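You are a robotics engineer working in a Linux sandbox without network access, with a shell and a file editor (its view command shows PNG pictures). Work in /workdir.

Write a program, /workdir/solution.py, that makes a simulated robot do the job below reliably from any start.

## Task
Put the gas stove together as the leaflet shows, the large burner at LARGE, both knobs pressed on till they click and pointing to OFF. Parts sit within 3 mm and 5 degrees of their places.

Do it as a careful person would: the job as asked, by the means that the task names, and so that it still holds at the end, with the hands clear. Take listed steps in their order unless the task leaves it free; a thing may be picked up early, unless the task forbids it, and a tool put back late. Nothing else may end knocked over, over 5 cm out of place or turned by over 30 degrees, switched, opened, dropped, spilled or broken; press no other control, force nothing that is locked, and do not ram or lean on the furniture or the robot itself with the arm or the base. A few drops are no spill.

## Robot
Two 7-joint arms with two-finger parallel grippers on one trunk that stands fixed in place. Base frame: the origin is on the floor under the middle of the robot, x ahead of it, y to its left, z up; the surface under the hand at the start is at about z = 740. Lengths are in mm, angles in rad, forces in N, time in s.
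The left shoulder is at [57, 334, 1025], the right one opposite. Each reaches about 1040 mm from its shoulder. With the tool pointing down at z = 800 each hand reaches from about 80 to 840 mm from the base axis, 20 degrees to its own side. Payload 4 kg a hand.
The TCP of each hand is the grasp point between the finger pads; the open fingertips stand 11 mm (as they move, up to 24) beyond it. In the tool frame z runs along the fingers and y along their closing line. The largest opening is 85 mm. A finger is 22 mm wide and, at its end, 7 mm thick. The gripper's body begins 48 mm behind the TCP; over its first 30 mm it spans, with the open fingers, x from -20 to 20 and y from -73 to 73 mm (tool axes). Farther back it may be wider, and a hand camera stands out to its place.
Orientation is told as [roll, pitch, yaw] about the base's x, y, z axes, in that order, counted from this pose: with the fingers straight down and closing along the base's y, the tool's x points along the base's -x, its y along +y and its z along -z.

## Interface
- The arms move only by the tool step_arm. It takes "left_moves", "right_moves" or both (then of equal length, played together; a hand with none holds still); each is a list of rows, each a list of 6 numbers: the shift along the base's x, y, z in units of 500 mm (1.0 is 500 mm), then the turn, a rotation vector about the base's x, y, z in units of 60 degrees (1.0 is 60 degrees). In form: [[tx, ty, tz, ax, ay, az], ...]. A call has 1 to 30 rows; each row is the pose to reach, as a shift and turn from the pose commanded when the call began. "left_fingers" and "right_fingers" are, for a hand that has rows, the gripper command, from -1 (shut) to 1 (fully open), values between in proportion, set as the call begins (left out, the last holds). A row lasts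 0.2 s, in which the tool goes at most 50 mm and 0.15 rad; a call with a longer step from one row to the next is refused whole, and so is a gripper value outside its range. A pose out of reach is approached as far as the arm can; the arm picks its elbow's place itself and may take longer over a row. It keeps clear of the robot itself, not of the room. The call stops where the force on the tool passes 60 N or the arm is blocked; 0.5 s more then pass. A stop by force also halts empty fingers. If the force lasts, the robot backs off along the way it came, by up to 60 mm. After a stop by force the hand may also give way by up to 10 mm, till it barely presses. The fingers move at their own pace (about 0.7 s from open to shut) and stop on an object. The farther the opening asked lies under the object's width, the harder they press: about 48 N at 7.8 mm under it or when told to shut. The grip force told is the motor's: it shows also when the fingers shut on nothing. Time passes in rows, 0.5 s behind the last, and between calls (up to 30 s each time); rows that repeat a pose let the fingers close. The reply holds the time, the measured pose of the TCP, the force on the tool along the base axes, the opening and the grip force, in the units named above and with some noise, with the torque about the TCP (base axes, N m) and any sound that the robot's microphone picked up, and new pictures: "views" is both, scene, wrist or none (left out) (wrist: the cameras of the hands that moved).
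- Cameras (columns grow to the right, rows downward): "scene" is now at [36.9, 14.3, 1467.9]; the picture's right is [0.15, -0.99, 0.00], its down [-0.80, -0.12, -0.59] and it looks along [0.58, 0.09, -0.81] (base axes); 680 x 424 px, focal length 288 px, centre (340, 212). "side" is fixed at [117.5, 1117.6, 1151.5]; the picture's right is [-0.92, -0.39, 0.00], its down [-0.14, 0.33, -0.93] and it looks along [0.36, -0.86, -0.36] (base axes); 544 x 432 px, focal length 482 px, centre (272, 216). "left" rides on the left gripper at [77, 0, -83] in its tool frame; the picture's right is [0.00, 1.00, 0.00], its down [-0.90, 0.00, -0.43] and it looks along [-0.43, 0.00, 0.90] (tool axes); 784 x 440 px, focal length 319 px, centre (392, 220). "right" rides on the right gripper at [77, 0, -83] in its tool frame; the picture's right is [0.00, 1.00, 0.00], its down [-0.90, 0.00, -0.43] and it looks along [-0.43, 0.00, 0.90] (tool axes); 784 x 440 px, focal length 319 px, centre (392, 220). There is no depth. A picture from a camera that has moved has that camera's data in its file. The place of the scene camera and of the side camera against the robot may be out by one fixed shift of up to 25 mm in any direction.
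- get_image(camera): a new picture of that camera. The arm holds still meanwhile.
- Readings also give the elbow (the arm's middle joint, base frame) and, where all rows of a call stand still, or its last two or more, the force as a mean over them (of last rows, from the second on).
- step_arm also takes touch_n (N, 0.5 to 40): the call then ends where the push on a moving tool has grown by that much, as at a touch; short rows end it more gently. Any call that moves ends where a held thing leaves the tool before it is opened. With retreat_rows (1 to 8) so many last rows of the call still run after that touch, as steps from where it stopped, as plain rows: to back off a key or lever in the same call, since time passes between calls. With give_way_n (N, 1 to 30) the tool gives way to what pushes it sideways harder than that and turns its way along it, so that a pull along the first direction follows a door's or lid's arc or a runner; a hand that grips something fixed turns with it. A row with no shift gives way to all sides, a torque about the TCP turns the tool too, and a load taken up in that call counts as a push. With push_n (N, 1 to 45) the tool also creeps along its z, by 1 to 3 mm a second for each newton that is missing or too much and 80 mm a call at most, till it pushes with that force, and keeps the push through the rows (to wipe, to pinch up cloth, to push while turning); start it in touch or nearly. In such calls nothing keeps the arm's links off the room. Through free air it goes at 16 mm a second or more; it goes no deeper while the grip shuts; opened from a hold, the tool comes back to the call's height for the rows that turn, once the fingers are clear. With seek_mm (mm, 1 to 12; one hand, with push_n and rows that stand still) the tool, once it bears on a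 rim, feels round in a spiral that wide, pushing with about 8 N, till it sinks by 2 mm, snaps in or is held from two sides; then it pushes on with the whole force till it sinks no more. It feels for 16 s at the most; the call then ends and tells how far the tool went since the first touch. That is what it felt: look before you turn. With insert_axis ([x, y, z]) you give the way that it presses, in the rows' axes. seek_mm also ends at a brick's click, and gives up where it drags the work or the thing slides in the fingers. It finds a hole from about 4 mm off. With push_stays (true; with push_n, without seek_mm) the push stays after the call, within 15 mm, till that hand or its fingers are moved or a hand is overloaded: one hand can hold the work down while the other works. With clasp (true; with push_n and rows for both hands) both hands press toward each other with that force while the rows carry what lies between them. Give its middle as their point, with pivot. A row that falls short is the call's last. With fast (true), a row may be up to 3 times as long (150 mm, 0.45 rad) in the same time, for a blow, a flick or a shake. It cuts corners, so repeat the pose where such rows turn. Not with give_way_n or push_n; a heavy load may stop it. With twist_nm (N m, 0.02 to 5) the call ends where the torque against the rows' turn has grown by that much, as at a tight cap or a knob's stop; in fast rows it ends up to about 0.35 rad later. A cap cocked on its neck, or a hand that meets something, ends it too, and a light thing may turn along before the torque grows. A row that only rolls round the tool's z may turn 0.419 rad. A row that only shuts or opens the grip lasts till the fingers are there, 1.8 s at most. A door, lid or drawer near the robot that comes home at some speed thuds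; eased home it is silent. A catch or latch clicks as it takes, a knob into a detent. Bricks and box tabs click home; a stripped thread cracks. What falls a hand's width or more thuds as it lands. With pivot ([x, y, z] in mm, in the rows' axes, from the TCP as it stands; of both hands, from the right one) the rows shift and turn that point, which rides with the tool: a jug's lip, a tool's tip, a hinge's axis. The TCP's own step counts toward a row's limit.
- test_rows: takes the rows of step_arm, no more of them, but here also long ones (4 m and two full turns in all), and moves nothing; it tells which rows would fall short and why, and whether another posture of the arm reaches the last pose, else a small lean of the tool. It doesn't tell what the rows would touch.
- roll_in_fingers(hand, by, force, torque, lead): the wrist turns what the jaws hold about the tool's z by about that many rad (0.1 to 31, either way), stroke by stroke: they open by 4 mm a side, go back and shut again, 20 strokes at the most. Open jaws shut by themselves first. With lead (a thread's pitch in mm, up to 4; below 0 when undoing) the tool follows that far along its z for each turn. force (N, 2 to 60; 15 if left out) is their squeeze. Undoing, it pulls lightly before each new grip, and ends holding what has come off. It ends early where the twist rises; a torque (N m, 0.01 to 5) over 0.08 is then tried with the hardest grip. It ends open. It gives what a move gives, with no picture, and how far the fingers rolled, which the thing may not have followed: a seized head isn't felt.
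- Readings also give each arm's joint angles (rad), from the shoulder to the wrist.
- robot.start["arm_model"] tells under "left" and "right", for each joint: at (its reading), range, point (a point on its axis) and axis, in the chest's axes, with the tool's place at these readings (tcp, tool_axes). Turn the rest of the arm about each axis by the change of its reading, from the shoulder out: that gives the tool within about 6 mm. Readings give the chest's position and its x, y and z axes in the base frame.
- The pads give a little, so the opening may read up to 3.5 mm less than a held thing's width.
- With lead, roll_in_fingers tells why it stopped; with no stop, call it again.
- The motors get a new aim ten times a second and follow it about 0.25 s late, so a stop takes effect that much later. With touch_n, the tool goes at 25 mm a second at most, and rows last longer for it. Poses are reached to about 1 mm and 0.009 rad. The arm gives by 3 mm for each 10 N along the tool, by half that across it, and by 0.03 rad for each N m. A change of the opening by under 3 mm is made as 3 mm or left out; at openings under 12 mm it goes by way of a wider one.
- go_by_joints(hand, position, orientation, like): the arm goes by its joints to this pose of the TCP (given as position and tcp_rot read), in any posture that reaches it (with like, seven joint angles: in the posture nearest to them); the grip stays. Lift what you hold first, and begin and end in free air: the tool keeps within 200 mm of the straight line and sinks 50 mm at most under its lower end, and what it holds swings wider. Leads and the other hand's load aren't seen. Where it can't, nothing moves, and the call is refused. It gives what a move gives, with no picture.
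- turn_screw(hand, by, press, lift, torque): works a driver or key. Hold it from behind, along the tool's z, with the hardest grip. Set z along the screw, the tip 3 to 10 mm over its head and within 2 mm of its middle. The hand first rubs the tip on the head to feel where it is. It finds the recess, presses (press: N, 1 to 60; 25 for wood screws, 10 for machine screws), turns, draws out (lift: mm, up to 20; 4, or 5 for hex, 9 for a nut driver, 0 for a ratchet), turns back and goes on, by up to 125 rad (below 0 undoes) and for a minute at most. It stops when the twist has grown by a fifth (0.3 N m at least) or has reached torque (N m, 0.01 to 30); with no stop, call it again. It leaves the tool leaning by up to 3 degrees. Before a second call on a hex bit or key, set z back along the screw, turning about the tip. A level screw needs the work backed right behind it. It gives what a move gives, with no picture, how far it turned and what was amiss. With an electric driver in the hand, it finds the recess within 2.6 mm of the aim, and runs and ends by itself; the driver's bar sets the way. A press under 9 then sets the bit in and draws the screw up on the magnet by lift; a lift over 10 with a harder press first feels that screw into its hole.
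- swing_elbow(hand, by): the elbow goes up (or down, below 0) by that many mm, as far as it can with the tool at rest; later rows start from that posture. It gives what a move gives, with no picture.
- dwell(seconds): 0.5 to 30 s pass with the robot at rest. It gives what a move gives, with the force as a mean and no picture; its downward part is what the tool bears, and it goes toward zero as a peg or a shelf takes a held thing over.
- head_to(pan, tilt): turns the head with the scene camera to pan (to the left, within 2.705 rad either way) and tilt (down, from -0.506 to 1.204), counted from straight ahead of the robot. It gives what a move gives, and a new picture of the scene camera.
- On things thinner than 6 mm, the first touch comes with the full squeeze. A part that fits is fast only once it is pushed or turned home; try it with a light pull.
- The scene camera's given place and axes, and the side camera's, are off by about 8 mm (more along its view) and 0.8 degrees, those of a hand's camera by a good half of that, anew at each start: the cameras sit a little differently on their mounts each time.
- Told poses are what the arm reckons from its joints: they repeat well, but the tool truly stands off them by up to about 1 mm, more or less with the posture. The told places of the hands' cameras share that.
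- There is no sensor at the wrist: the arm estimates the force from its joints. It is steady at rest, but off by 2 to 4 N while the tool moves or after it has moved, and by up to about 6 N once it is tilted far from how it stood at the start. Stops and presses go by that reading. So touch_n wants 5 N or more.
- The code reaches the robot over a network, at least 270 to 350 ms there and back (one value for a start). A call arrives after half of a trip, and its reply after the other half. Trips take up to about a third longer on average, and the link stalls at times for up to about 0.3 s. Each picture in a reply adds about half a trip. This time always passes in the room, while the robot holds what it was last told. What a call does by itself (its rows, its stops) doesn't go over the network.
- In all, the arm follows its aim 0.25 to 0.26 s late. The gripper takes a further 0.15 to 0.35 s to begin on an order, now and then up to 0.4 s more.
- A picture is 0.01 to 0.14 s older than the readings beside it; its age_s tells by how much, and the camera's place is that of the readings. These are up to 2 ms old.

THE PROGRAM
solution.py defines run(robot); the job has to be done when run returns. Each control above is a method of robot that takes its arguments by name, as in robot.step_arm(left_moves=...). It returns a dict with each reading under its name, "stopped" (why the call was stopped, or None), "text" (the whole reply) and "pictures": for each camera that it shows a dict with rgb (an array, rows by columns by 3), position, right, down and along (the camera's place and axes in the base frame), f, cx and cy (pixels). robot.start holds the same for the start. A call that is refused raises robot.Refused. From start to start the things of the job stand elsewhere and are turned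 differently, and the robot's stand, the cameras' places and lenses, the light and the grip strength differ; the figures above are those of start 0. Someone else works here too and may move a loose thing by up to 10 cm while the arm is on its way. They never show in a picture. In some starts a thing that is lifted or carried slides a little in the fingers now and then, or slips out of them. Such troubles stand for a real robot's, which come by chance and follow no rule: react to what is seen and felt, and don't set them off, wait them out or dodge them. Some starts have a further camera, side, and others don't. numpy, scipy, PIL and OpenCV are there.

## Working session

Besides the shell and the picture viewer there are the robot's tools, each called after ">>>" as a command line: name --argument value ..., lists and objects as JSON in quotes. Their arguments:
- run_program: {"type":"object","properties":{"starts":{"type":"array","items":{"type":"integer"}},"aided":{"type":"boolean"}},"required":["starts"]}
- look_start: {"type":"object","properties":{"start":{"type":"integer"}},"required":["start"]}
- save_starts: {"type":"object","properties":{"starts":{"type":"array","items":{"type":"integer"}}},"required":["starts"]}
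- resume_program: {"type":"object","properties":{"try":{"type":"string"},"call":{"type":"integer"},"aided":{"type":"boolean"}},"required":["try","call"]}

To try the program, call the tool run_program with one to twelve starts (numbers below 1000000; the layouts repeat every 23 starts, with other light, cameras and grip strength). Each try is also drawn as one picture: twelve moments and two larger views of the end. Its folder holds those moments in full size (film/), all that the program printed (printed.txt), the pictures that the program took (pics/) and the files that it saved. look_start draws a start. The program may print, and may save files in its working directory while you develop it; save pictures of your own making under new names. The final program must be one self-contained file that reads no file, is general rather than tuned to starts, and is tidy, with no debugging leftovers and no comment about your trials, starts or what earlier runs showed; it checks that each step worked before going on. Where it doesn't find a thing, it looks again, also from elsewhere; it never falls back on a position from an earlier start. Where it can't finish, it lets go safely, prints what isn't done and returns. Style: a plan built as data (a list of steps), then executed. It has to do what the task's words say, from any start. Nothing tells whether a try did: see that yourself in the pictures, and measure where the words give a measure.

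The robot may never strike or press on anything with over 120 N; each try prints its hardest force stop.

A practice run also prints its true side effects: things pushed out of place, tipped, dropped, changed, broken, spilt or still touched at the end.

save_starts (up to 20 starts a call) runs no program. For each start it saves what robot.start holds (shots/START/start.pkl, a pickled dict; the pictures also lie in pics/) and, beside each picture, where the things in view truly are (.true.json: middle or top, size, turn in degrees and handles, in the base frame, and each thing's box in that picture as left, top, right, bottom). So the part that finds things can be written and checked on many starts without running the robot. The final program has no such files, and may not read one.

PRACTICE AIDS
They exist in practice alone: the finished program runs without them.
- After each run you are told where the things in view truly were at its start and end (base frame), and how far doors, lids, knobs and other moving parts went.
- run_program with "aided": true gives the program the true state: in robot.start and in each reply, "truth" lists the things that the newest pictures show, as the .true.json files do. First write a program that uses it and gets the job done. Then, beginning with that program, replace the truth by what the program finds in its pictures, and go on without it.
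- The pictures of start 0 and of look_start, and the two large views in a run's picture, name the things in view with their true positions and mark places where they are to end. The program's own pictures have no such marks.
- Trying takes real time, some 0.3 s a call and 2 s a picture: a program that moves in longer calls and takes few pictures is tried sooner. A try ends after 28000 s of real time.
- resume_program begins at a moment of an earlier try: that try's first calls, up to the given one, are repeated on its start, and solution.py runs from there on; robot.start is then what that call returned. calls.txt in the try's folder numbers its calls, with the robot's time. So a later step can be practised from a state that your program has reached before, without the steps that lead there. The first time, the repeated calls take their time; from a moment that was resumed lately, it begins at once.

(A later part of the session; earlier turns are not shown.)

```bash
cd /workdir; f() { echo "== $1"; awk -v p="$2" '$0 ~ p {c++} c>='$3'' runs/017_start$1/log.txt | grep -E "INJECT|TROUBLE|examine|truth|put down|=====|gone|held wide|transfer|before grasp|grip|lower" | cut -c1-150 | head -$4; }; f 8 "===== the pan support at SMALL" 1 14; f 11 "===== the pan support at LARGE" 1 12; f 13 "===== the large burner lid at LARGE" 1 26; f 17 "===== the large burner lid at LARGE" 1 44; f 19 "===== the small burner cup" 1 18; grep pressed runs/017_start21/log.txt
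```

```text
== 8
[565 1386s] ===== the pan support at SMALL
[568 1394s] transfer left pan support cost 0.6 [594.55 321.44 812.31] [-0.    0.    0.66] -> [ 0.    0.   -0.76]
[570 1400s] before grasp [ 0.35  0.22 -0.5 ] 0.07 0.88
[573 1407s] grip -0.20 [-0.   -0.14  0.7 ] [-2.5 -0.2  1.6]
[575 1413s] INJECTED DROP 19 26 [494.5 -22.6 982.7] 
[578 1418s] TROUBLE the pan support slipped out of the fingers
[580 1423s] ===== the pan support at SMALL
[585 1435s]    truth [(489.0, 79.0, 843.0, 0), (527.0, -90.0, 863.0, 15)]
[593 1457s] examine pan support [518.98 -85.66 809.54] [527.02 -92.45 858.09] tilt 11.11 0.40
[593 1457s]    truth [(527.0, -90.0, 863.0, 15)]
[600 1505s] examine pan support [ 626.98 -209.66  739.54] [ 586.94 -170.95  899.1 ] tilt 74.64 -0.16
[606 1551s] examine pan support [ 394.98 -193.66  809.54] [ 441.3  -155.72  927.93] tilt 53.92 -0.16
[610 1592s]    truth [(489.0, 79.0, 843.0, 0), (527.0, -90.0, 863.0, 15)]
[619 1617s] examine pan support [516.37 -90.   809.54] [527.5  -90.87 856.3 ] tilt 10.05 0.36
== 11
[357 844s] ===== the pan support at LARGE
[360 851s] transfer left pan support cost 0.1 [491.56 372.2  812.28] [-0.   -0.    0.69] -> [0.   0.   0.79]
[362 855s] before grasp [ 0.74  1.2  -0.53] 0.17 0.79
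[365 862s] grip -0.30 [-0.26  0.07 -0.25] [1.7 1.5 0.3]
[367 866s] INJECTED DROP 8 18 [482.6 322.1 982.3] 
[370 872s] TROUBLE the pan support slipped out of the fingers
[372 876s] ===== the pan support at LARGE
[376 885s]    truth [(512.0, 335.0, 812.0, 33)]
[382 900s] examine pan support [511.96 342.66 740.04] [510.95 340.21 813.82] tilt 35.26 0.13
[389 950s] examine pan support [499.96 178.66 810.04] [451.95 212.31 904.72] tilt 106.10 -0.19
[397 1003s] examine pan support [667.96 394.66 740.04] [630.56 358.83 825.52] tilt 50.21 -0.33
[403 1050s]    truth [(512.0, 335.0, 812.0, 33)]
== 13
[334 765s] ===== the large burner lid at LARGE
[335 765s] transfer left large burner lid cost 0.3 [612.02 603.85 761.61] [ 0.   -0.    1.31] -> [0.   0.   1.31]
[337 772s] before grasp [ 0.51 -0.12 -0.25] 0.00 0.91
[340 778s] grip -0.10 [ 0.47  1.27 -0.35] [ 1.3  0.  -0.4]
[342 783s] INJECTED DROP 14 19 [536.9 373.6 909. ] 
[345 789s] TROUBLE the large burner lid slipped out of the fingers
[347 793s] ===== the large burner lid at LARGE
[352 805s]    truth [(529.0, 327.0, 754.0, 165)]
[361 831s] examine large burner lid [530.96 350.68 739.84] [529.02 327.97 754.15] tilt 165.42 0.43
[361 831s]    truth [(529.0, 327.0, 754.0, 165)]
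[362 831s] transfer left pan support cost 0.2 [558.78 462.35 812.09] [-0.    0.    4.01] -> None
[364 848s] before grasp [-0.5  -0.37  0.2 ] -0.00 0.90
[367 856s] grip -0.10 [-0.01  0.01 -0.62] [ 1.2 -0.6  0.7]
[369 859s] held wide [12.09 -0.94  9.11] [ 0.93 11.56 -0.31] 0.91
[370 859s] put down [470.28 481.19 811.17] [ 0.02 -0.2   3.92] lean 0.00
[375 875s] transfer left large burner lid cost 45.5 [528.88 330.07 760.1 ] [-0.   -0.4   4.78] -> None
[377 883s] before grasp [-0.49  0.97 -0.15] -0.02 0.31
[377 883s] TROUBLE the large burner lid is not where it was seen
[377 883s] ===== the large burner lid at LARGE
[382 896s]    truth [(532.0, 328.0, 745.0, 180)]
[391 924s] examine large burner lid [533.02 339.97 739.84] [546.78 336.65 764.36] tilt 145.72 0.05
[391 924s]    truth [(532.0, 328.0, 745.0, 180)]
[399 953s] examine large burner lid [529.02 199.97 809.84] [537.   197.97 851.83] tilt 123.84 -0.31
[403 966s]    truth [(532.0, 328.0, 745.0, 180)]
[411 989s] examine large burner lid [534.76 338.84 739.84] [515.99 337.9  763.56] tilt 43.67 0.07
[411 989s]    truth [(532.0, 328.0, 745.0, 180)]
== 17
[258 587s] ===== the large burner lid at LARGE
[259 587s] transfer left large burner lid cost 0.3 [692.17 598.6  761.4 ] [-0.    0.    1.31] -> [0.   0.   1.31]
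[261 594s] before grasp [-0.17  1.39 -0.63] -0.00 0.90
[264 600s] grip -1.00 [0.   0.21 0.73] [-0.7 -0.8  1.5]
[266 606s] INJECTED DROP 16 22 [564.8 336.9 909. ] 
[269 611s] TROUBLE the large burner lid slipped out of the fingers
[271 615s] ===== the large burner lid at LARGE
[282 644s] examine large burner lid [530.54 325.22 739.64] [530.01 334.26 745.18] tilt 179.52 0.89
[283 644s] transfer left large burner lid cost 48.3 [530.01 334.28 760.19] [ 0.   -0.5   4.65] -> None
[285 658s] before grasp [ 0.55  0.02 -0.06] -0.00 0.82
[288 664s] grip -1.40 [0.84 0.78 1.08] [-2.7  0.9  1.6]
[289 665s] TROUBLE the large burner lid slipped out of the fingers
[291 670s] ===== the large burner lid at LARGE
[296 686s]    truth [(536.0, 332.0, 745.0, 180)]
[303 705s] examine large burner lid [534.66 325.16 739.64] [535.02 331.97 745.16] tilt 179.61 0.84
[303 705s]    truth [(536.0, 332.0, 745.0, 180)]
[304 705s] transfer left large burner lid cost 53.7 [535.02 331.99 760.19] [ 0.   -0.5   4.47] -> None
[307 721s] before grasp [ 0.27 -0.03 -0.13] -0.00 0.82
[307 721s] TROUBLE something now lies close by the large burner lid
[307 721s] ===== the large burner lid at LARGE
[308 721s] transfer left large burner lid cost 48.8 [535.37 330.56 760.02] [-0.   -0.4   4.77] -> None
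[310 728s] before grasp [-0.09 -0.05  0.01] -0.00 0.74
[313 734s] grip -2.50 [-0.18  0.26  0.37] [-0.6  0.3 -0.1]
[316 738s] put down [368.86 509.32 761.03] [ 0.   -0.39  4.13] lean 3.14
[320 749s] ===== the large burner lid at LARGE
[321 749s] transfer left large burner lid cost 35.3 [371.13 512.49 760.22] [ 0.   -0.7   4.13] -> None
[323 755s] before grasp [-0.55 -0.93  0.05] 0.00 0.67
[326 762s] TROUBLE the fingers did not get hold of the large burner lid
[326 762s] ===== the large burner lid at LARGE
[338 794s] examine large burner lid [357.07 517.24 739.64] [368.85 509.24 745.08] tilt 179.65 0.80
[339 794s] transfer left large burner lid cost 35.6 [371.53 509.08 760.16] [ 0.   -0.7   3.08] -> None
[342 808s] before grasp [-0.51  0.14  0.12] 0.00 0.79
[345 814s] TROUBLE the fingers did not get hold of the large burner lid
[345 814s] ===== the large burner lid at LARGE
[356 841s] examine large burner lid [368.28 545.38 739.64] [368.11 550.28 772.79] tilt 111.20 0.29
[364 865s] examine large burner lid [316.28 509.38 739.64] [334.97 528.76 766.16] tilt 138.18 0.20
[371 885s] examine large burner lid [376.28 485.38 739.64] [368.94 509.09 745.21] tilt 179.82 0.81
[372 885s] transfer left large burner lid cost 35.4 [369.79 506.54 760.16] [-0.   -0.7   1.89] -> None
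[374 895s] before grasp [-0.22  0.87  0.01] 0.00 0.84
[377 902s] TROUBLE the fingers did not get hold of the large burner lid
[377 902s] ===== the large burner lid at LARGE
[388 930s] examine large burner lid [372.72 501.97 739.64] [368.84 509.22 745.4 ] tilt 179.57 0.83
[389 930s] transfer left large burner lid cost 35.6 [371.53 509.1  760.16] [ 0.  -0.7  3.1] -> None
[392 944s] before grasp [-0.41  0.26  0.05] -0.00 0.86
== 19
[123 268s] ===== the small burner cup at SMALL
[126 275s] transfer right small burner cup cost 0.4 [ 576.25 -477.78  767.96] [ 0.   -0.   -1.83] -> [ 0.    0.   -1.84]
[128 278s] before grasp [-0.05  0.35  0.36] -0.00 0.91
[131 285s] grip -0.40 [0.1  0.52 0.58] [-0.8 -1.5  0.8]
[133 288s] INJECTED DROP 6 17 [ 559.5 -424.9  875.3] 
[136 294s] TROUBLE the small burner cup slipped out of the fingers
[138 298s] ===== the small burner cup at SMALL
[143 310s]    truth [(660.0, -513.0, 767.0, 71)]
[150 328s] examine small burner cup [462.78 -56.76 810.14] [472.65 -72.1  844.55] tilt 131.38 0.21
[157 349s] examine small burner cup [ 526.78 -136.76  810.14] [ 538.62 -116.57  836.83] tilt 137.89 0.27
[164 369s] examine small burner cup [ 662.78 -528.76  740.14] [ 660.73 -513.3   767.3 ] tilt 71.42 0.31
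[164 369s]    truth [(660.0, -513.0, 767.0, 71)]
[170 387s]    truth [(660.0, -513.0, 767.0, 71)]
[177 405s] examine small burner cup [ 663.08 -533.47  740.14] [ 660.77 -513.44  767.14] tilt 71.24 0.28
[177 405s]    truth [(660.0, -513.0, 767.0, 71)]
[185 432s] examine small burner cup [ 539.08 -121.47  810.14] [ 543.61 -111.07  838.36] tilt 59.44 0.28
[192 453s] examine small burner cup [491.08 -81.47 810.14] [480.34 -78.3  840.53] tilt 142.83 0.21
[204 487s] examine small burner cup [ 435.09 -143.42  810.14] [ 436.87 -129.82  845.36] tilt 112.96 0.21
[511 1230s] pressed 25.00 [ 0.45 -0.36  0.8 ] [ 1.  -0.1 -0.5] False
[513 1233s] pressed 40.00 [-0.45  0.64  0.9 ] [ 1.9 -1.  -0.6] False
[515 1240s] pressed 45.00 [ 0.45 -0.56 -0.4 ] [-5.3  7.2 44.8] True
[537 1289s] pressed 25.00 [0.37 0.28 0.7 ] [-1.6 -1.9  3.3] False
[539 1295s] pressed 40.00 [-0.73  0.08 -0.3 ] [-0.6 -2.   2.2] True
```

```bash
cd /workdir; ls; wc -l src/*.py; cat build.sh; ls runs | tail -20
```

```text
backup
build.sh
dev
pics
runs
shots
solution.py
src
start0
truth.py
   313 src/10_geometry.py
   345 src/20_vision.py
   159 src/25_posture.py
   159 src/30_stove.py
   155 src/40_hand.py
   246 src/50_plan.py
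   113 src/54_scene.py
   286 src/57_scout.py
   507 src/60_job.py
  2283 total
#!/bin/bash
cd /workdir
if [ "$1" = final ]; then cat src/*.py | grep -v '#DEV$' > solution.py; else cat src/*.py dev/spy.py $1 > solution.py; fi
python3 -c "import ast;ast.parse(open('solution.py').read())" && wc -l solution.py
015_start11
015_start8
016_start10
016_start12
016_start13
016_start14
016_start15
016_start16
016_start17
016_start18
016_start19
016_start20
016_start21
016_start22
017_start11
017_start13
017_start17
017_start19
017_start21
017_start8
```

```bash
cd /workdir; cat src/10_geometry.py src/20_vision.py
```

```text
"""Puts the gas stove together as its leaflet shows.

The plan is a list of steps, one for each part. Lengths are in mm, angles in rad, forces in N.
"""
from collections import Counter
from dataclasses import dataclass, field
from functools import partial

import cv2
import numpy as np
from scipy.optimize import least_squares
from scipy.spatial.distance import cdist
from scipy.spatial.transform import Rotation

UP = np.array([0.0, 0.0, 1.0])
TABLE_Z = 740.0


# ---------------------------------------------------------------------------------------------
# Poses
# ---------------------------------------------------------------------------------------------

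def vec(*values):
    return np.array(values, float)


def norm(v):
    return float(np.linalg.norm(v))


def wrap(angle, period=2 * np.pi):
    return (angle + period / 2) % period - period / 2


def turn(rotvec):
    return Rotation.from_rotvec(rotvec).as_matrix()


def rotvec_of(matrix):
    return Rotation.from_matrix(matrix).as_rotvec()


def turn_between(a, b):
    """The smallest turn that brings the unit vector a to b."""
    axis = np.cross(a, b)
    if norm(axis) < 1e-9:
        return np.eye(3) if a @ b > 0 else turn(vec(np.pi, 0, 0))
    return turn(axis / norm(axis) * np.arctan2(norm(axis), a @ b))


def heading(angle):
    return vec(np.cos(angle), np.sin(angle), 0)


class Pose:
    """A place p with axes R."""

    def __init__(self, p, R=None):
        self.p = np.array(p, float)
        self.R = np.eye(3) if R is None else R

    def __matmul__(self, other):
        return Pose(self.out(other.p), self.R @ other.R)

    def inverse(self):
        return Pose(-self.R.T @ self.p, self.R.T)

    def out(self, points):
        return np.asarray(points, float) @ self.R.T + self.p

    def into(self, points):
        return (np.asarray(points, float) - self.p) @ self.R

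    def shifted(self, by):
        return Pose(self.p + by, self.R)

    def spun(self, angle):
        """Turned about its own z."""
        return Pose(self.p, self.R @ turn(UP * angle))

    def at_height(self, z):
        return Pose(vec(self.p[0], self.p[1], z), self.R)

    @property
    def yaw(self):
        return float(np.arctan2(self.R[1, 0], self.R[0, 0]))

    @property
    def tilt(self):
        return float(np.arccos(np.clip(self.R[2, 2], -1, 1)))


def flat_pose(p, yaw=0.0):
    return Pose(p, turn(UP * yaw))


# ---------------------------------------------------------------------------------------------
# Shapes of the parts: origin in the middle of the underside, z up
# ---------------------------------------------------------------------------------------------

@dataclass
class Tube:
    inner: float
    outer: float
    bottom: float
    top: float
    flare: float = 0.0

    def holds(self, points, shrink):
        z = points[..., 2]
        r = np.hypot(points[..., 0], points[..., 1]) - self.flare * (z - self.bottom)
        inner = self.inner + shrink if self.inner else -1
        return (r > inner) & (r < self.outer - shrink) & (z > self.bottom + shrink) & (z < self.top - shrink)


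@dataclass
class Block:
    low: tuple
    high: tuple
    yaw: float = 0.0

    def holds(self, points, shrink):
        local = points @ turn(UP * self.yaw)
        return np.all((local > vec(*self.low) + shrink) & (local < vec(*self.high) - shrink), axis=-1)

    def corners(self):
        grid = np.stack(np.meshgrid(*zip(self.low, self.high), indexing='ij'), -1).reshape(-1, 3)
        return grid @ turn(UP * self.yaw).T

    def distance(self, points):
        """Signed distance of points from a block that is not turned."""
        beyond = np.maximum(vec(*self.low) - points, points - vec(*self.high))
        return np.linalg.norm(np.maximum(beyond, 0), axis=-1) + np.minimum(beyond.max(-1), 0)


def circle(radius, z):
    """Points and tangents along a round edge."""
    a = np.linspace(0, 2 * np.pi, int(np.clip(radius * 2.4, 20, 120)), endpoint=False)
    return np.stack([radius * np.cos(a), radius * np.sin(a), z + 0 * a, -np.sin(a), np.cos(a), 0 * a], 1)


def line(a, b, yaw=0.0, spacing=3.0):
    """Points and tangents along a straight edge."""
    a, b = turn(UP * yaw) @ vec(*a), turn(UP * yaw) @ vec(*b)
    count = max(2, int(norm(b - a) / spacing))
    along = (np.arange(count)[:, None] + 0.5) / count
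    return np.hstack([a + along * (b - a), np.tile((b - a) / norm(b - a), (count, 1))])


@dataclass(eq=False)
class Shape:
    name: str
    colour: str
    radius: float
    height: float
    solids: list
    edges: list
    period: float = 0.0     # the turn after which the part looks the same; 0 for a round one
    slots: float = 0.0      # the height of a row of slots round its wall, if it has one
    _clouds: dict = field(default_factory=dict)

    def __post_init__(self):
        self.edges = np.vstack(self.edges)

    def holds(self, points, shrink=0.0):
        return np.any([solid.holds(points, shrink) for solid in self.solids], axis=0)

    def cloud(self, spacing):
        """Points on the skin of the part, about that far apart."""
        if spacing not in self._clouds:
            side = np.arange(0.5, self.radius, 1.0)
            side = np.r_[-side, side]
            grid = np.stack(np.meshgrid(side, side, np.arange(0.5, self.height, 1.0)), -1).reshape(-1, 3)
            grid = grid[self.holds(grid)]
            grid = grid[~self.holds(grid, 1.1)]
            outward = grid[np.argsort(-np.linalg.norm(grid, axis=1))]
            self._clouds[spacing] = outward[np.unique(np.floor(outward / spacing), axis=0, return_index=True)[1]]
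        return self._clouds[spacing]


def cup_shape(name, r):
    return Shape(name, 'grey', r, 35,
                 [Tube(18.75, 23, 0, 14.5), Tube(0, r, 14, 19), Tube(15, r - 9, 18, 25), Tube(0, 8, 18, 35)],
                 [circle(r - 0.4, 18.6), circle(r - 0.6, 14.5), circle(r - 9.4, 24.9), circle(15.45, 24.8),
                  circle(7.9, 34.6), circle(22.7, 0.3), circle(19, 0.3)])


def flame_ring_shape(name, r):
    return Shape(name, 'brass', r, 15, [Tube(r - 8.4, r, 0, 15)],
                 [circle(r - 0.2, 14.7), circle(r - 8.3, 14.2), circle(r - 0.25, 0.4), circle(r - 8.3, 0.9)],
                 slots=11.0)


def lid_shape(name, r):
    return Shape(name, 'dark', r, 11, [Tube(13.7, r, 6, 11), Tube(13.7, r - 10, 0, 7)],
                 [circle(r - 0.15, 10.7), circle(r - 0.35, 6.6), circle(13.75, 10.2), circle(13.85, 1.3),
                  circle(r - 10.3, 0.3)])


def support_shape():
    solids, edges = [Tube(77.5, 82.8, 0, 10.7)], [circle(r, z) for r in (77.65, 82.6) for z in (0.2, 10.5)]
    for yaw in np.pi / 4 + np.arange(4) * np.pi / 2:
        solids += [Block((78, -2.5, 10), (89.8, 2.5, 65.2), yaw), Block((41, -2.5, 52), (80, 2.5, 65.2), yaw)]
        for y in (-2.35, 2.35):
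            edges += [line((43, y, 64.9), (88, y, 64.9), yaw), line((43, y, 52.25), (76, y, 52.25), yaw),
                      line((89.6, y, 14), (89.6, y, 63), yaw), line((78.2, y, 14), (78.2, y, 50), yaw)]
    return Shape('pan support', 'dark', 91, 65.5, solids, edges, np.pi / 2)


def knob_shape():
    """The white mark on the fin points along x."""
    edges = [circle(18.75, 0.3), circle(18.7, 12.4), line((1.65, -1.2, 28.7), (1.65, 1.2, 28.7), spacing=0.7),
             line((16.5, -1.2, 28.7), (16.5, 1.2, 28.7), spacing=0.7)]
    for side in (-1, 1):
        edges += [line((-16, 5.05 * side, 27.7), (16, 5.05 * side, 27.7)),
                  line((18.2 * side, -3.5, 27.7), (18.2 * side, 3.5, 27.7), spacing=1.7),
                  line((3, 1.85 * side, 28.7), (16, 1.85 * side, 28.7), spacing=1.2)]
    solids = [Tube(0, 19, 0, 12.7), Block((-18.5, -5.3, 11), (18.5, 5.3, 28))]
    return Shape('knob', 'dark', 19.5, 28.5, solids, edges, 2 * np.pi)


TRAY = Shape('drip tray', 'grey', 76, 14, [Tube(18.6, 68.5, 0, 3), Tube(64.4, 68.1, 0, 14, 0.57)],
             [circle(75.9, 13.9), circle(72.7, 13.95), circle(65.75, 3), circle(18.5, 3)])
CUP = {'LARGE': cup_shape('large burner cup', 34), 'SMALL': cup_shape('small burner cup', 28)}
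BURNER = Shape('centre burner', 'brass', 13, 34, [Tube(0, 13, 0, 31), Tube(0, 10.5, 30, 34)],
               [circle(9.9, 34), circle(12.8, 30.7), circle(12.75, 0.1)], slots=26.5)
FLAME_RING = {'LARGE': flame_ring_shape('large flame ring', 34), 'SMALL': flame_ring_shape('small flame ring', 28)}
LID = {'LARGE': lid_shape('large burner lid', 35), 'SMALL': lid_shape('small burner lid', 29)}
SUPPORT = support_shape()
KNOB_RING = Shape('knob ring', 'red', 24, 8, [Tube(9.1, 24, 0, 8)],
                  [circle(23.75, 7.7), circle(23.65, 0.5), circle(9.25, 7.3), circle(9.2, 0.9)])
KNOB = knob_shape()
SHAPES = [TRAY, *CUP.values(), BURNER, *FLAME_RING.values(), *LID.values(), SUPPORT, KNOB_RING, KNOB]

POST = Shape('burner post', 'grey', 18, 16, [Tube(0, 18, 0, 14.5), Tube(0, 16.5, 14, 16)], [circle(11, 16)])
SPINDLE = Shape('spindle', 'brass', 8.5, 20, [Tube(0, 8.5, 0, 8), Tube(0, 3, 7, 20)],
                [circle(2.8, 19.7), circle(3, 8), circle(8.3, 7.7)])

# The stove's frame: on its top, midway between the burner posts, x to the back (where OFF is).
STOVE_HEIGHT = 70.0
STOVE_BODY = Block((-185, -260, -STOVE_HEIGHT), (115, 260, 0))
GAS_PIPE = Block((115, -206, -50), (152, -194, -30))
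FIXTURE_AT = {(shape, side): vec(x, y * side, 0)
              for shape, x, y in ((POST, 0, 135), (SPINDLE, -143, 60)) for side in (1, -1)}
LABEL_AT = {side: vec(-128, 183 * side, 0) for side in (1, -1)}
STOVE_MARKS = [mark for side in (1, -1) for mark in (      # place, colour, radius of a disc as large
    (vec(0, 135 * side, 16), 'dark', 11.0), (vec(-107.2, 60 * side, 0), 'dark', 2.0),
    (vec(-138.8, 60 * side + 36, 0), 'red', 5.6), (vec(-172.7, 60 * side, 0), 'red', 2.6))]
STOVE_PRINT = [Block((x - a, y - b, 0), (x + a, y + b, 0)) for side in (1, -1) for x, y, a, b in (
    (-126, 183 * side, 10, 37), (-103, 60 * side, 8, 14), (-138, 60 * side + 36, 12, 7), (-172, 60 * side, 6, 4))]

# The leaflet's frame: in the middle of its lower edge, x to the back.
LEAFLET_HALF_WIDTH = 210.0
LEAFLET_TOP = vec(150, 0, 263)


@dataclass(eq=False)
class Thing:
    shape: Shape
    pose: Pose
    score: float = 1.0

    @property
    def middle(self):
        return self.pose.out(UP * self.shape.height / 2)

    def cloud(self, spacing=5.0):
        return self.pose.out(self.shape.cloud(spacing))

    def turned(self, R, pivot=None):
        pivot = self.middle if pivot is None else pivot
        return Thing(self.shape, Pose(pivot + R @ (self.pose.p - pivot), R @ self.pose.R), self.score)

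    def shifted(self, by):
        return Thing(self.shape, self.pose.shifted(by), self.score)


# ---------------------------------------------------------------------------------------------
# The gripper, in tool axes
# ---------------------------------------------------------------------------------------------

CAMERA_AT = vec(77, 0, -83)
CAMERA_ALONG = vec(-0.431, 0, 0.902)
FINGERS_DOWN = np.diag([-1.0, 1.0, -1.0])


def tool_axes(roll, pitch, yaw):
    return Rotation.from_euler('xyz', [roll, pitch, yaw]).as_matrix() @ FINGERS_DOWN


def fingertip(opening):
    """How far the fingertips stand beyond the TCP."""
    return float(np.sqrt(57.15 ** 2 - (opening / 2 - 5.7) ** 2) - 32.8)


def finger_blocks(opening):
    t, h = fingertip(opening), opening / 2
    blocks = []
    for x, near, far, back, front in ((11, h, h + 7.5, t - 38, t), (9, h, h + 14, t - 40, t - 6),
                                      (15, max(h - 8, 0), h + 31, t - 58, t - 38),
                                      (20, max(h - 25, 0), min(73, h + 48), -62, t - 54)):
        blocks += [Block((-x, near, back), (x, far, front)), Block((-x, -far, back), (x, -near, front))]
    return blocks


def corners_of(blocks):
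    return np.vstack([block.corners() for block in blocks])


BODY_BLOCKS = [Block((-20, -42, -105), (20, 42, -48)), Block((-20, -73, -100), (20, 73, -60)),
               Block((-44, -44, -350), (44, 44, -103)), Block((40, -18, -125), (98, 18, -78)),
               Block((-60, -22, -125), (-38, 22, -83)), Block((30, -50, -178), (82, 50, -138))]
BODY_CORNERS = corners_of(BODY_BLOCKS)


# ---------------------------------------------------------------------------------------------
# Pictures
# ---------------------------------------------------------------------------------------------

def sample(image, uv, method=cv2.INTER_LINEAR):
    """The picture's values at the places uv (any shape, last axis column and row); 0 outside."""
    flat = np.clip(uv.reshape(-1, 2), -9, 9999).astype(np.float32)
    count = len(flat)
    flat = np.vstack([flat, np.zeros((1024 - count % 1024, 2), np.float32)]).reshape(-1, 1024, 2)
    values = cv2.remap(image, flat, None, method)
    return values.reshape(-1, *image.shape[2:])[:count].reshape(*uv.shape[:-1], *image.shape[2:])


def disc(radius):
    return cv2.getStructuringElement(cv2.MORPH_ELLIPSE, (2 * radius + 1, 2 * radius + 1))


def table_colour(rgb):
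    """The colour of the green table top in this picture, or None if little of it shows."""
    small = cv2.resize(rgb, None, fx=0.25, fy=0.25, interpolation=cv2.INTER_AREA).reshape(-1, 3) + 1.0
    green = np.log(small[:, 1] ** 2 / (small[:, 0] * small[:, 2])) / 2
    chosen = small[(green > 0.12) & (small[:, 1] > small[:, 0] * 1.04) & (small[:, 1] > 50)]
    return np.median(chosen, axis=0) if len(chosen) > 0.04 * len(small) else None


class View:
    """A picture with the true pose of its camera; `free` marks what the robot does not hide."""

    def __init__(self, picture, tool=None, mount=None, table=None):
        self.rgb, self.tool = np.asarray(picture['rgb']), tool
        self.f, self.centre = picture['f'], vec(picture['cx'], picture['cy']) - 0.5
        axes = np.stack([picture['right'], picture['down'], picture['along']], 1).astype(float)
        self.told = Pose(picture['position'], turn(rotvec_of(axes)))
        self.camera = self.told if mount is None else self.told @ mount
        self.free = np.zeros(self.rgb.shape[:2], np.uint8)
        self.free[2:-2, 2:-2] = 1
        seen = table_colour(self.rgb)
        self.table = seen if seen is not None else table
        self.tone = cv2.GaussianBlur(np.sqrt(self.rgb.astype(np.float32) + 4), (0, 0), 0.6)
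        self._colours = None

    def project(self, points):
        local = self.camera.into(points)
        return self.centre + self.f * local[..., :2] / np.maximum(local[..., 2:], 1.0)

    def shows(self, points):
        return sample(self.free, self.project(points), cv2.INTER_NEAREST) > 0

    def outline(self, corners, margin):
        """Mask of the convex body with these corners."""
        mask = np.zeros_like(self.free)
        pairs = corners[:, None, None] + np.linspace(0, 1, 9)[:, None] * (corners[None] - corners[:, None])[:, :, None]
        points = pairs.reshape(-1, 3)
        points = points[self.camera.into(points)[:, 2] > 8]
        if len(points) > 2:
            cv2.fillConvexPoly(mask, cv2.convexHull(np.round(self.project(points)).astype(np.int32)), 1)
        return cv2.dilate(mask, disc(margin)) if margin else mask

    def hide(self, pose, blocks, margin):
        for block in blocks:
            self.free &= 1 - self.outline(pose.out(block.corners()), margin)

    def table_top(self):
        """Mask of the table top with what stands on it."""
        green = cv2.morphologyEx((self.colour('green') * self.free).astype(np.uint8), cv2.MORPH_OPEN, disc(3))
        _, labels, stats, _ = cv2.connectedComponentsWithStats(green)
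        pixels = cv2.findNonZero(green * (stats[labels, 4] > max(400, 0.04 * stats[1:, 4].max(initial=0))))
        mask = np.zeros_like(green)
        return mask if pixels is None else cv2.fillConvexPoly(mask, cv2.convexHull(pixels), 1)

    def colour(self, name):
        """How far each pixel belongs to a colour class (0 to 1), judged against the table's green."""
        if self._colours is None:
            table = vec(115, 140, 115) if self.table is None else self.table
            relative = np.log((cv2.GaussianBlur(self.rgb.astype(np.float32), (0, 0), 0.7) + 6) / (table + 6))
            relative = relative.astype(np.float32)
            red, blue = relative[..., 0] - relative[..., 1], relative[..., 2] - relative[..., 1]
            light = relative.mean(-1)
            dip = light - cv2.morphologyEx(light, cv2.MORPH_CLOSE, disc(11))
            is_red = (red > 0.45) & (blue > -0.2)
            brass = (red - blue > 0.38) & (red > 0.12) & ~is_red
            plain = ~is_red & ~brass
            neutral = plain & (red + blue > np.clip(0.5 * np.log(table[1] ** 2 / (table[0] * table[2])), 0.12, 0.2))
            black = plain & ((light < -1.0) | ((dip < -0.4) & (light < -0.45)))
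            self._colours = {'red': is_red, 'brass': brass, 'green': plain & ~neutral & ~black,
                             'dark': np.maximum(black, neutral * np.clip(-light / 0.4, 0, 1)),
                             'grey': neutral * np.clip((light + 1.1) / 0.6, 0, 1)}
        return self._colours[name].astype(np.float32)


def square(centre, half, step, R=None):
    """A level grid of points round centre."""
    side = np.arange(-np.ceil(half / step), np.ceil(half / step) + 1) * step
    grid = np.stack([*np.meshgrid(side, side, indexing='ij'), np.zeros((len(side),) * 2)], -1)
    return Pose(centre, R).out(grid)


# ---------------------------------------------------------------------------------------------
# Fitting a shape to the edges in a picture
# ---------------------------------------------------------------------------------------------

EDGE_STRONG = 0.22      # change of tone per pixel


def hidden_by(thing, points, eye):
    """Which points the thing hides from the eye."""
    local = thing.pose.into(points)
    rays = thing.pose.into(eye) - local
    rays /= np.linalg.norm(rays, axis=1, keepdims=True)
    middle = UP * thing.shape.height / 2
    reach = np.hypot(thing.shape.radius, thing.shape.height / 2)
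    nearest = ((middle - local) * rays).sum(1, keepdims=True)
    along = np.maximum(nearest + np.arange(-reach, reach, 1.0), 0.8)
    return thing.shape.holds(local[:, None] + along[..., None] * rays[:, None], 0.45).any(1)


def visible_edges(view, thing, others=(), most=10000):
    """The thing's edge points that the view shows (in the thing's frame), and their normals in the picture."""
    edges = thing.shape.edges[::max(1, len(thing.shape.edges) // (2 * most))]
    points = thing.pose.out(edges[:, :3])
    keep = view.shows(points)
    for blocker in (thing, *others):
        if keep.any():
            keep[keep] = ~hidden_by(blocker, points[keep], view.camera.p)
    edges, points = edges[keep], points[keep]
    tangents = view.project(points + 0.5 * edges[:, 3:] @ thing.pose.R.T) - view.project(points)
    tangents /= np.linalg.norm(tangents, axis=1, keepdims=True) + 1e-9
    return edges[:, :3], np.stack([-tangents[:, 1], tangents[:, 0]], 1)


def edge_strength(view, uv, normals):
    step = sample(view.tone, uv + 0.6 * normals) - sample(view.tone, uv - 0.6 * normals)
    return np.sqrt((step ** 2).mean(-1)) / 1.2


def best_shift(view, thing, shifts, others=()):
    """The shift of the thing that lays its edges best on the picture's, and how well (0 to 1)."""
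    points, normals = visible_edges(view, thing, others)
    if len(points) < 12:
        return np.zeros(3), 0.0
    every = max(1, len(points) // 160)
    uv = view.project(thing.pose.out(points[::every])[None] + shifts[:, None])
    scores = np.tanh(edge_strength(view, uv, normals[::every]) / (2 * EDGE_STRONG)).mean(1)
    return shifts[scores.argmax()], float(scores.max())


def nearest_edges(view, uv, normals, reach):
    """For each point, how far along its normal the picture has an edge, and that edge's strength."""
    offsets = np.arange(-reach - 0.5, reach + 0.6, 0.5)
    tangents = np.stack([normals[:, 1], -normals[:, 0]], 1)
    places = uv[:, None] + offsets[:, None] * normals[:, None]
    strength = np.mean([edge_strength(view, places + side * tangents[:, None], normals[:, None])
                        for side in (-1, 0, 1)], axis=0)
    left, middle, right = strength[:, :-2], strength[:, 1:-1], strength[:, 2:]
    peaks = np.where((middle >= left) & (middle > right), middle, 0)
    index = (np.sqrt(peaks) * np.exp(-0.5 * (offsets[1:-1] / reach) ** 2)).argmax(1)
    rows = np.arange(len(uv))
    a, b, c = left[rows, index], middle[rows, index], right[rows, index]
    fine = np.clip(0.5 * (a - c) / np.minimum(a - 2 * b + c, -1e-6), -0.5, 0.5)
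    return offsets[1:-1][index] + 0.5 * fine, peaks[rows, index]


def fit_edges(views, thing, spread, others=(), frame=None, reaches=(3.0, 2.0, 1.5, 1.5)):
    """Refines the thing's pose on the edges in the views.

    spread holds how far it may shift and turn, along and about the axes of frame. The score of the
    result is the share of its visible edges that the pictures bear out.
    """
    frame = np.eye(3) if frame is None else frame
    wobble = 0.4 if len(views) > 1 else 0.0     # pixels by which views from different postures disagree

    def moved(x):
        shift, rotation = (x[:6] * spread).reshape(2, 3) @ frame.T
        return thing.turned(turn(rotation)).pose.shifted(shift)

    x, score = np.zeros(6 + 2 * len(views)), 0.0
    for reach in reaches:
        pose, slopes, errors, strengths = moved(x), [], [], []
        nudged = [moved(x[:6] + 0.01 * axis) for axis in np.eye(6)]
        for view, own in zip(views, np.eye(len(x))[6:].reshape(-1, 2, len(x)) * wobble):
            points, normals = visible_edges(view, Thing(thing.shape, pose), others)
            if len(points):
                uv = view.project(pose.out(points))
                error, strength = nearest_edges(view, uv + own @ x, normals, reach)
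                slopes.append(normals @ own)
                slopes[-1][:, :6] = np.stack([((view.project(n.out(points)) - uv) * normals).sum(1) / 0.01
                                              for n in nudged], 1)
                errors.append(error)
                strengths.append(strength)
        if sum(map(len, errors)) < 12:
            return Thing(thing.shape, thing.pose, 0.0)
        slopes, errors, strengths = np.vstack(slopes), np.concatenate(errors), np.concatenate(strengths)
        trust = np.clip(strengths / EDGE_STRONG - 0.35, 0, 1.5)
        step = np.zeros(len(x))
        for _ in range(6):
            weights = trust / (1 + ((errors - slopes @ step) / (0.35 * reach)) ** 2)
            step = np.linalg.solve(slopes.T @ (weights[:, None] * slopes) + np.eye(len(x)),
                                   slopes.T @ (weights * errors) - x)
        x = x + step
        score = float(np.mean((np.abs(errors - slopes @ step) < 0.9) & (strengths > 0.6 * EDGE_STRONG)))
    return Thing(thing.shape, moved(x), score)


def knob_direction(view, pose):
    """The knob's pose turned about its axis so that x points to the white mark; None if none shows."""
    angles = np.arange(0, 2 * np.pi, 0.04)
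    radii = np.arange(5.0, 16.1, 1.0)
    spokes = np.stack([np.outer(np.cos(angles), radii), np.outer(np.sin(angles), radii),
                       np.full((len(angles), len(radii)), KNOB.height)], -1)
    points = pose.out(spokes)
    light = sample(view.tone, view.project(points)).min(-1) * view.shows(points)
    spoke = light.mean(1)
    contrast = spoke - np.maximum(np.roll(spoke, 11), np.roll(spoke, -11))
    if contrast.max() < 1.2:
        return None
    near = np.maximum(contrast - 0.5 * contrast.max(), 0) * (np.abs(wrap(angles - angles[contrast.argmax()])) < 0.5)
    angle = np.arctan2(near @ np.sin(angles), near @ np.cos(angles))
    return pose.spun(angle)


def along_mark(views, thing):
    """A knob turned exactly as the middle line of its mark runs in the views; any other thing as it is."""
    lengths, sides = np.arange(4.0, 14.3, 0.25), np.arange(-3.9, 3.95, 0.1)
    points = thing.pose.out(np.stack(np.meshgrid(lengths, sides, [KNOB.height], indexing='ij'), -1)[:, :, 0])
    slopes = []
    for view in views if thing.shape is KNOB else []:
        light = sample(view.tone, view.project(points)).mean(-1)
        dark, white = np.percentile(light, (25, 85))
        ink = np.clip(2 * (light - dark) / (white - dark + 1e-6) - 0.5, 0, 1)
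        clear = (np.abs(ink.sum(1) * 0.1 - 3.7) < 1.0) & (ink[:, [0, -1]].max(1) == 0) & (white - dark > 2)
        if clear.mean() > 0.75:
            slopes.append(np.polyfit(lengths[clear], ink[clear] @ sides / ink[clear].sum(1), 1)[0])
    return Thing(thing.shape, thing.pose.spun(np.mean(slopes)), thing.score) if slopes else thing


# ---------------------------------------------------------------------------------------------
# Finding parts by colour and outline
# ---------------------------------------------------------------------------------------------

CELL = 2.0


@dataclass
class Floor:
    """The table top, as one view shows it."""
    view: View
    z: float
    free: np.ndarray


def match_outline(floor, thing, search):
    """Slides the thing's outline over the picture; gives the place where its colour fits best."""
    view = floor.view
    eye, points = view.camera.p, thing.pose.out(thing.shape.cloud(1.0))
    shadow = eye + (points - eye) * ((eye[2] - floor.z) / (eye[2] - points[:, 2]))[:, None]
    centre = vec(*(shadow[:, :2].min(0) + shadow[:, :2].max(0)) / 2, floor.z)
    half = int(np.abs(shadow - centre)[:, :2].max() / CELL) + 5
    size = 2 * half + 1
    fine = np.zeros((3 * size, 3 * size), np.uint8)
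    cells = np.round((shadow - centre)[:, :2] * 3 / CELL).astype(int) + 3 * half + 1
    fine[cells[:, 0], cells[:, 1]] = 1
    fine = cv2.morphologyEx(fine, cv2.MORPH_CLOSE, np.ones((3, 3), np.uint8))
    body, halo = (cv2.resize(mask.astype(np.float32), (size, size), interpolation=cv2.INTER_AREA)
                  for mask in (fine, cv2.dilate(fine, disc(10)) - cv2.dilate(fine, disc(3))))
    steps = int(search / CELL)
    uv = view.project(square(centre, (half + steps) * CELL - 0.01, CELL))
    seen = sample(floor.free, uv, cv2.INTER_NEAREST).astype(np.float32)
    own = sample(view.colour(thing.shape.colour), uv) * seen
    foreign = (1 - sample(view.colour('green'), uv)) * seen

    def share(image, kernel, least):
        return (cv2.matchTemplate(image, kernel, cv2.TM_CCORR)
                / np.maximum(cv2.matchTemplate(seen, kernel, cv2.TM_CCORR), least * kernel.sum()))

    scores = share(own, body, 0.75) - 0.5 * share(own, halo, 0.3) - 0.5 * share(foreign, halo, 0.3)
    cell = np.unravel_index(scores.argmax(), scores.shape)
    shift = vec(cell[0] - steps, cell[1] - steps, 0) * CELL
    shift *= 1 - (points[:, 2].mean() - floor.z) / (eye[2] - floor.z)
    return Thing(thing.shape, thing.pose.shifted(shift), float(scores.max()))


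def match_turned(floor, thing, search):
    """Like match_outline, but also tries turns of a part that is not round."""
    best = match_outline(floor, thing, search)
    if best.score < 0.25:
        return best
    step = 0.1 if thing.shape is SUPPORT else 0.5
    rounds = [np.arange(0, min(thing.shape.period, np.pi), step), (-step / 2, 0, step / 2)]
    for turns in rounds if thing.shape.period else [(0,)]:
        best = max((match_outline(floor, Thing(thing.shape, Pose(best.pose.p, turn(UP * angle) @ best.pose.R)), 10)
                    for angle in turns), key=lambda t: t.score)
    return best


def find_parts(floor, shapes, centre, half):
    """All things of these shapes that stand on the floor within a square round centre."""
    view, found = floor.view, []
    eye = view.camera.p
    grid = square(vec(centre[0], centre[1], floor.z), half, CELL)
    uv = view.project(grid)
    steep = np.linalg.norm(grid[..., :2] - eye[:2], axis=-1) < 2.2 * (eye[2] - floor.z)
    for colour in sorted({shape.colour for shape in shapes}):
        blobs = ((sample(view.colour(colour) * floor.free, uv) > 0.5) & steep).astype(np.uint8)
        _, _, stats, middles = cv2.connectedComponentsWithStats(cv2.morphologyEx(blobs, cv2.MORPH_CLOSE, disc(1)))
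        for (_, _, width, depth, area), (column, row) in zip(stats[1:], middles[1:]):
            extent = max(width, depth) * CELL
            for shape in shapes:
                if shape.colour == colour and 1.3 * shape.radius < extent < 420 and area * CELL ** 2 > 300:
                    place = grid[int(row), int(column)]
                    place = place + vec(*(eye - place)[:2], 0) * shape.height / 2 / (eye[2] - floor.z)
                    found.append(match_turned(floor, Thing(shape, Pose(place)), max(extent / 2, 14)))
    return distinct([thing for thing in found if thing.score > 0.55])


def same_place(a, b):
    if (a.shape is SUPPORT) != (b.shape is SUPPORT):
        return False
    return norm((a.middle - b.middle)[:2]) < max(a.shape.radius, b.shape.radius) + 5


def distinct(things):
    """Of things that claim the same place, the best."""
    kept = []
    for thing in sorted(things, key=lambda t: -t.score):
        if not any(same_place(thing, other) for other in kept):
            kept.append(thing)
    return kept


ON_A_SURFACE = (3, 3, 0.05, 0.001, 0.001, 0.1)


def refine(view, thing, spread=ON_A_SURFACE, others=(), search=5.0):
    """The exact pose of a thing that stands within search of where it is thought to be."""
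    shift, _ = best_shift(view, thing, square(np.zeros(3), search, 0.7).reshape(-1, 3), others)
    thing = thing.shifted(shift)
    if thing.shape is KNOB and thing.pose.tilt < 0.5:
        pointed = knob_direction(view, thing.pose)
        if pointed is None:
            return Thing(KNOB, thing.pose, 0.0)
        shift, _ = best_shift(view, Thing(KNOB, pointed), square(np.zeros(3), 3, 0.5).reshape(-1, 3), others)
        thing = Thing(KNOB, knob_direction(view, pointed.shifted(shift)) or pointed)
    return fit_edges([view], thing, spread, others)
```

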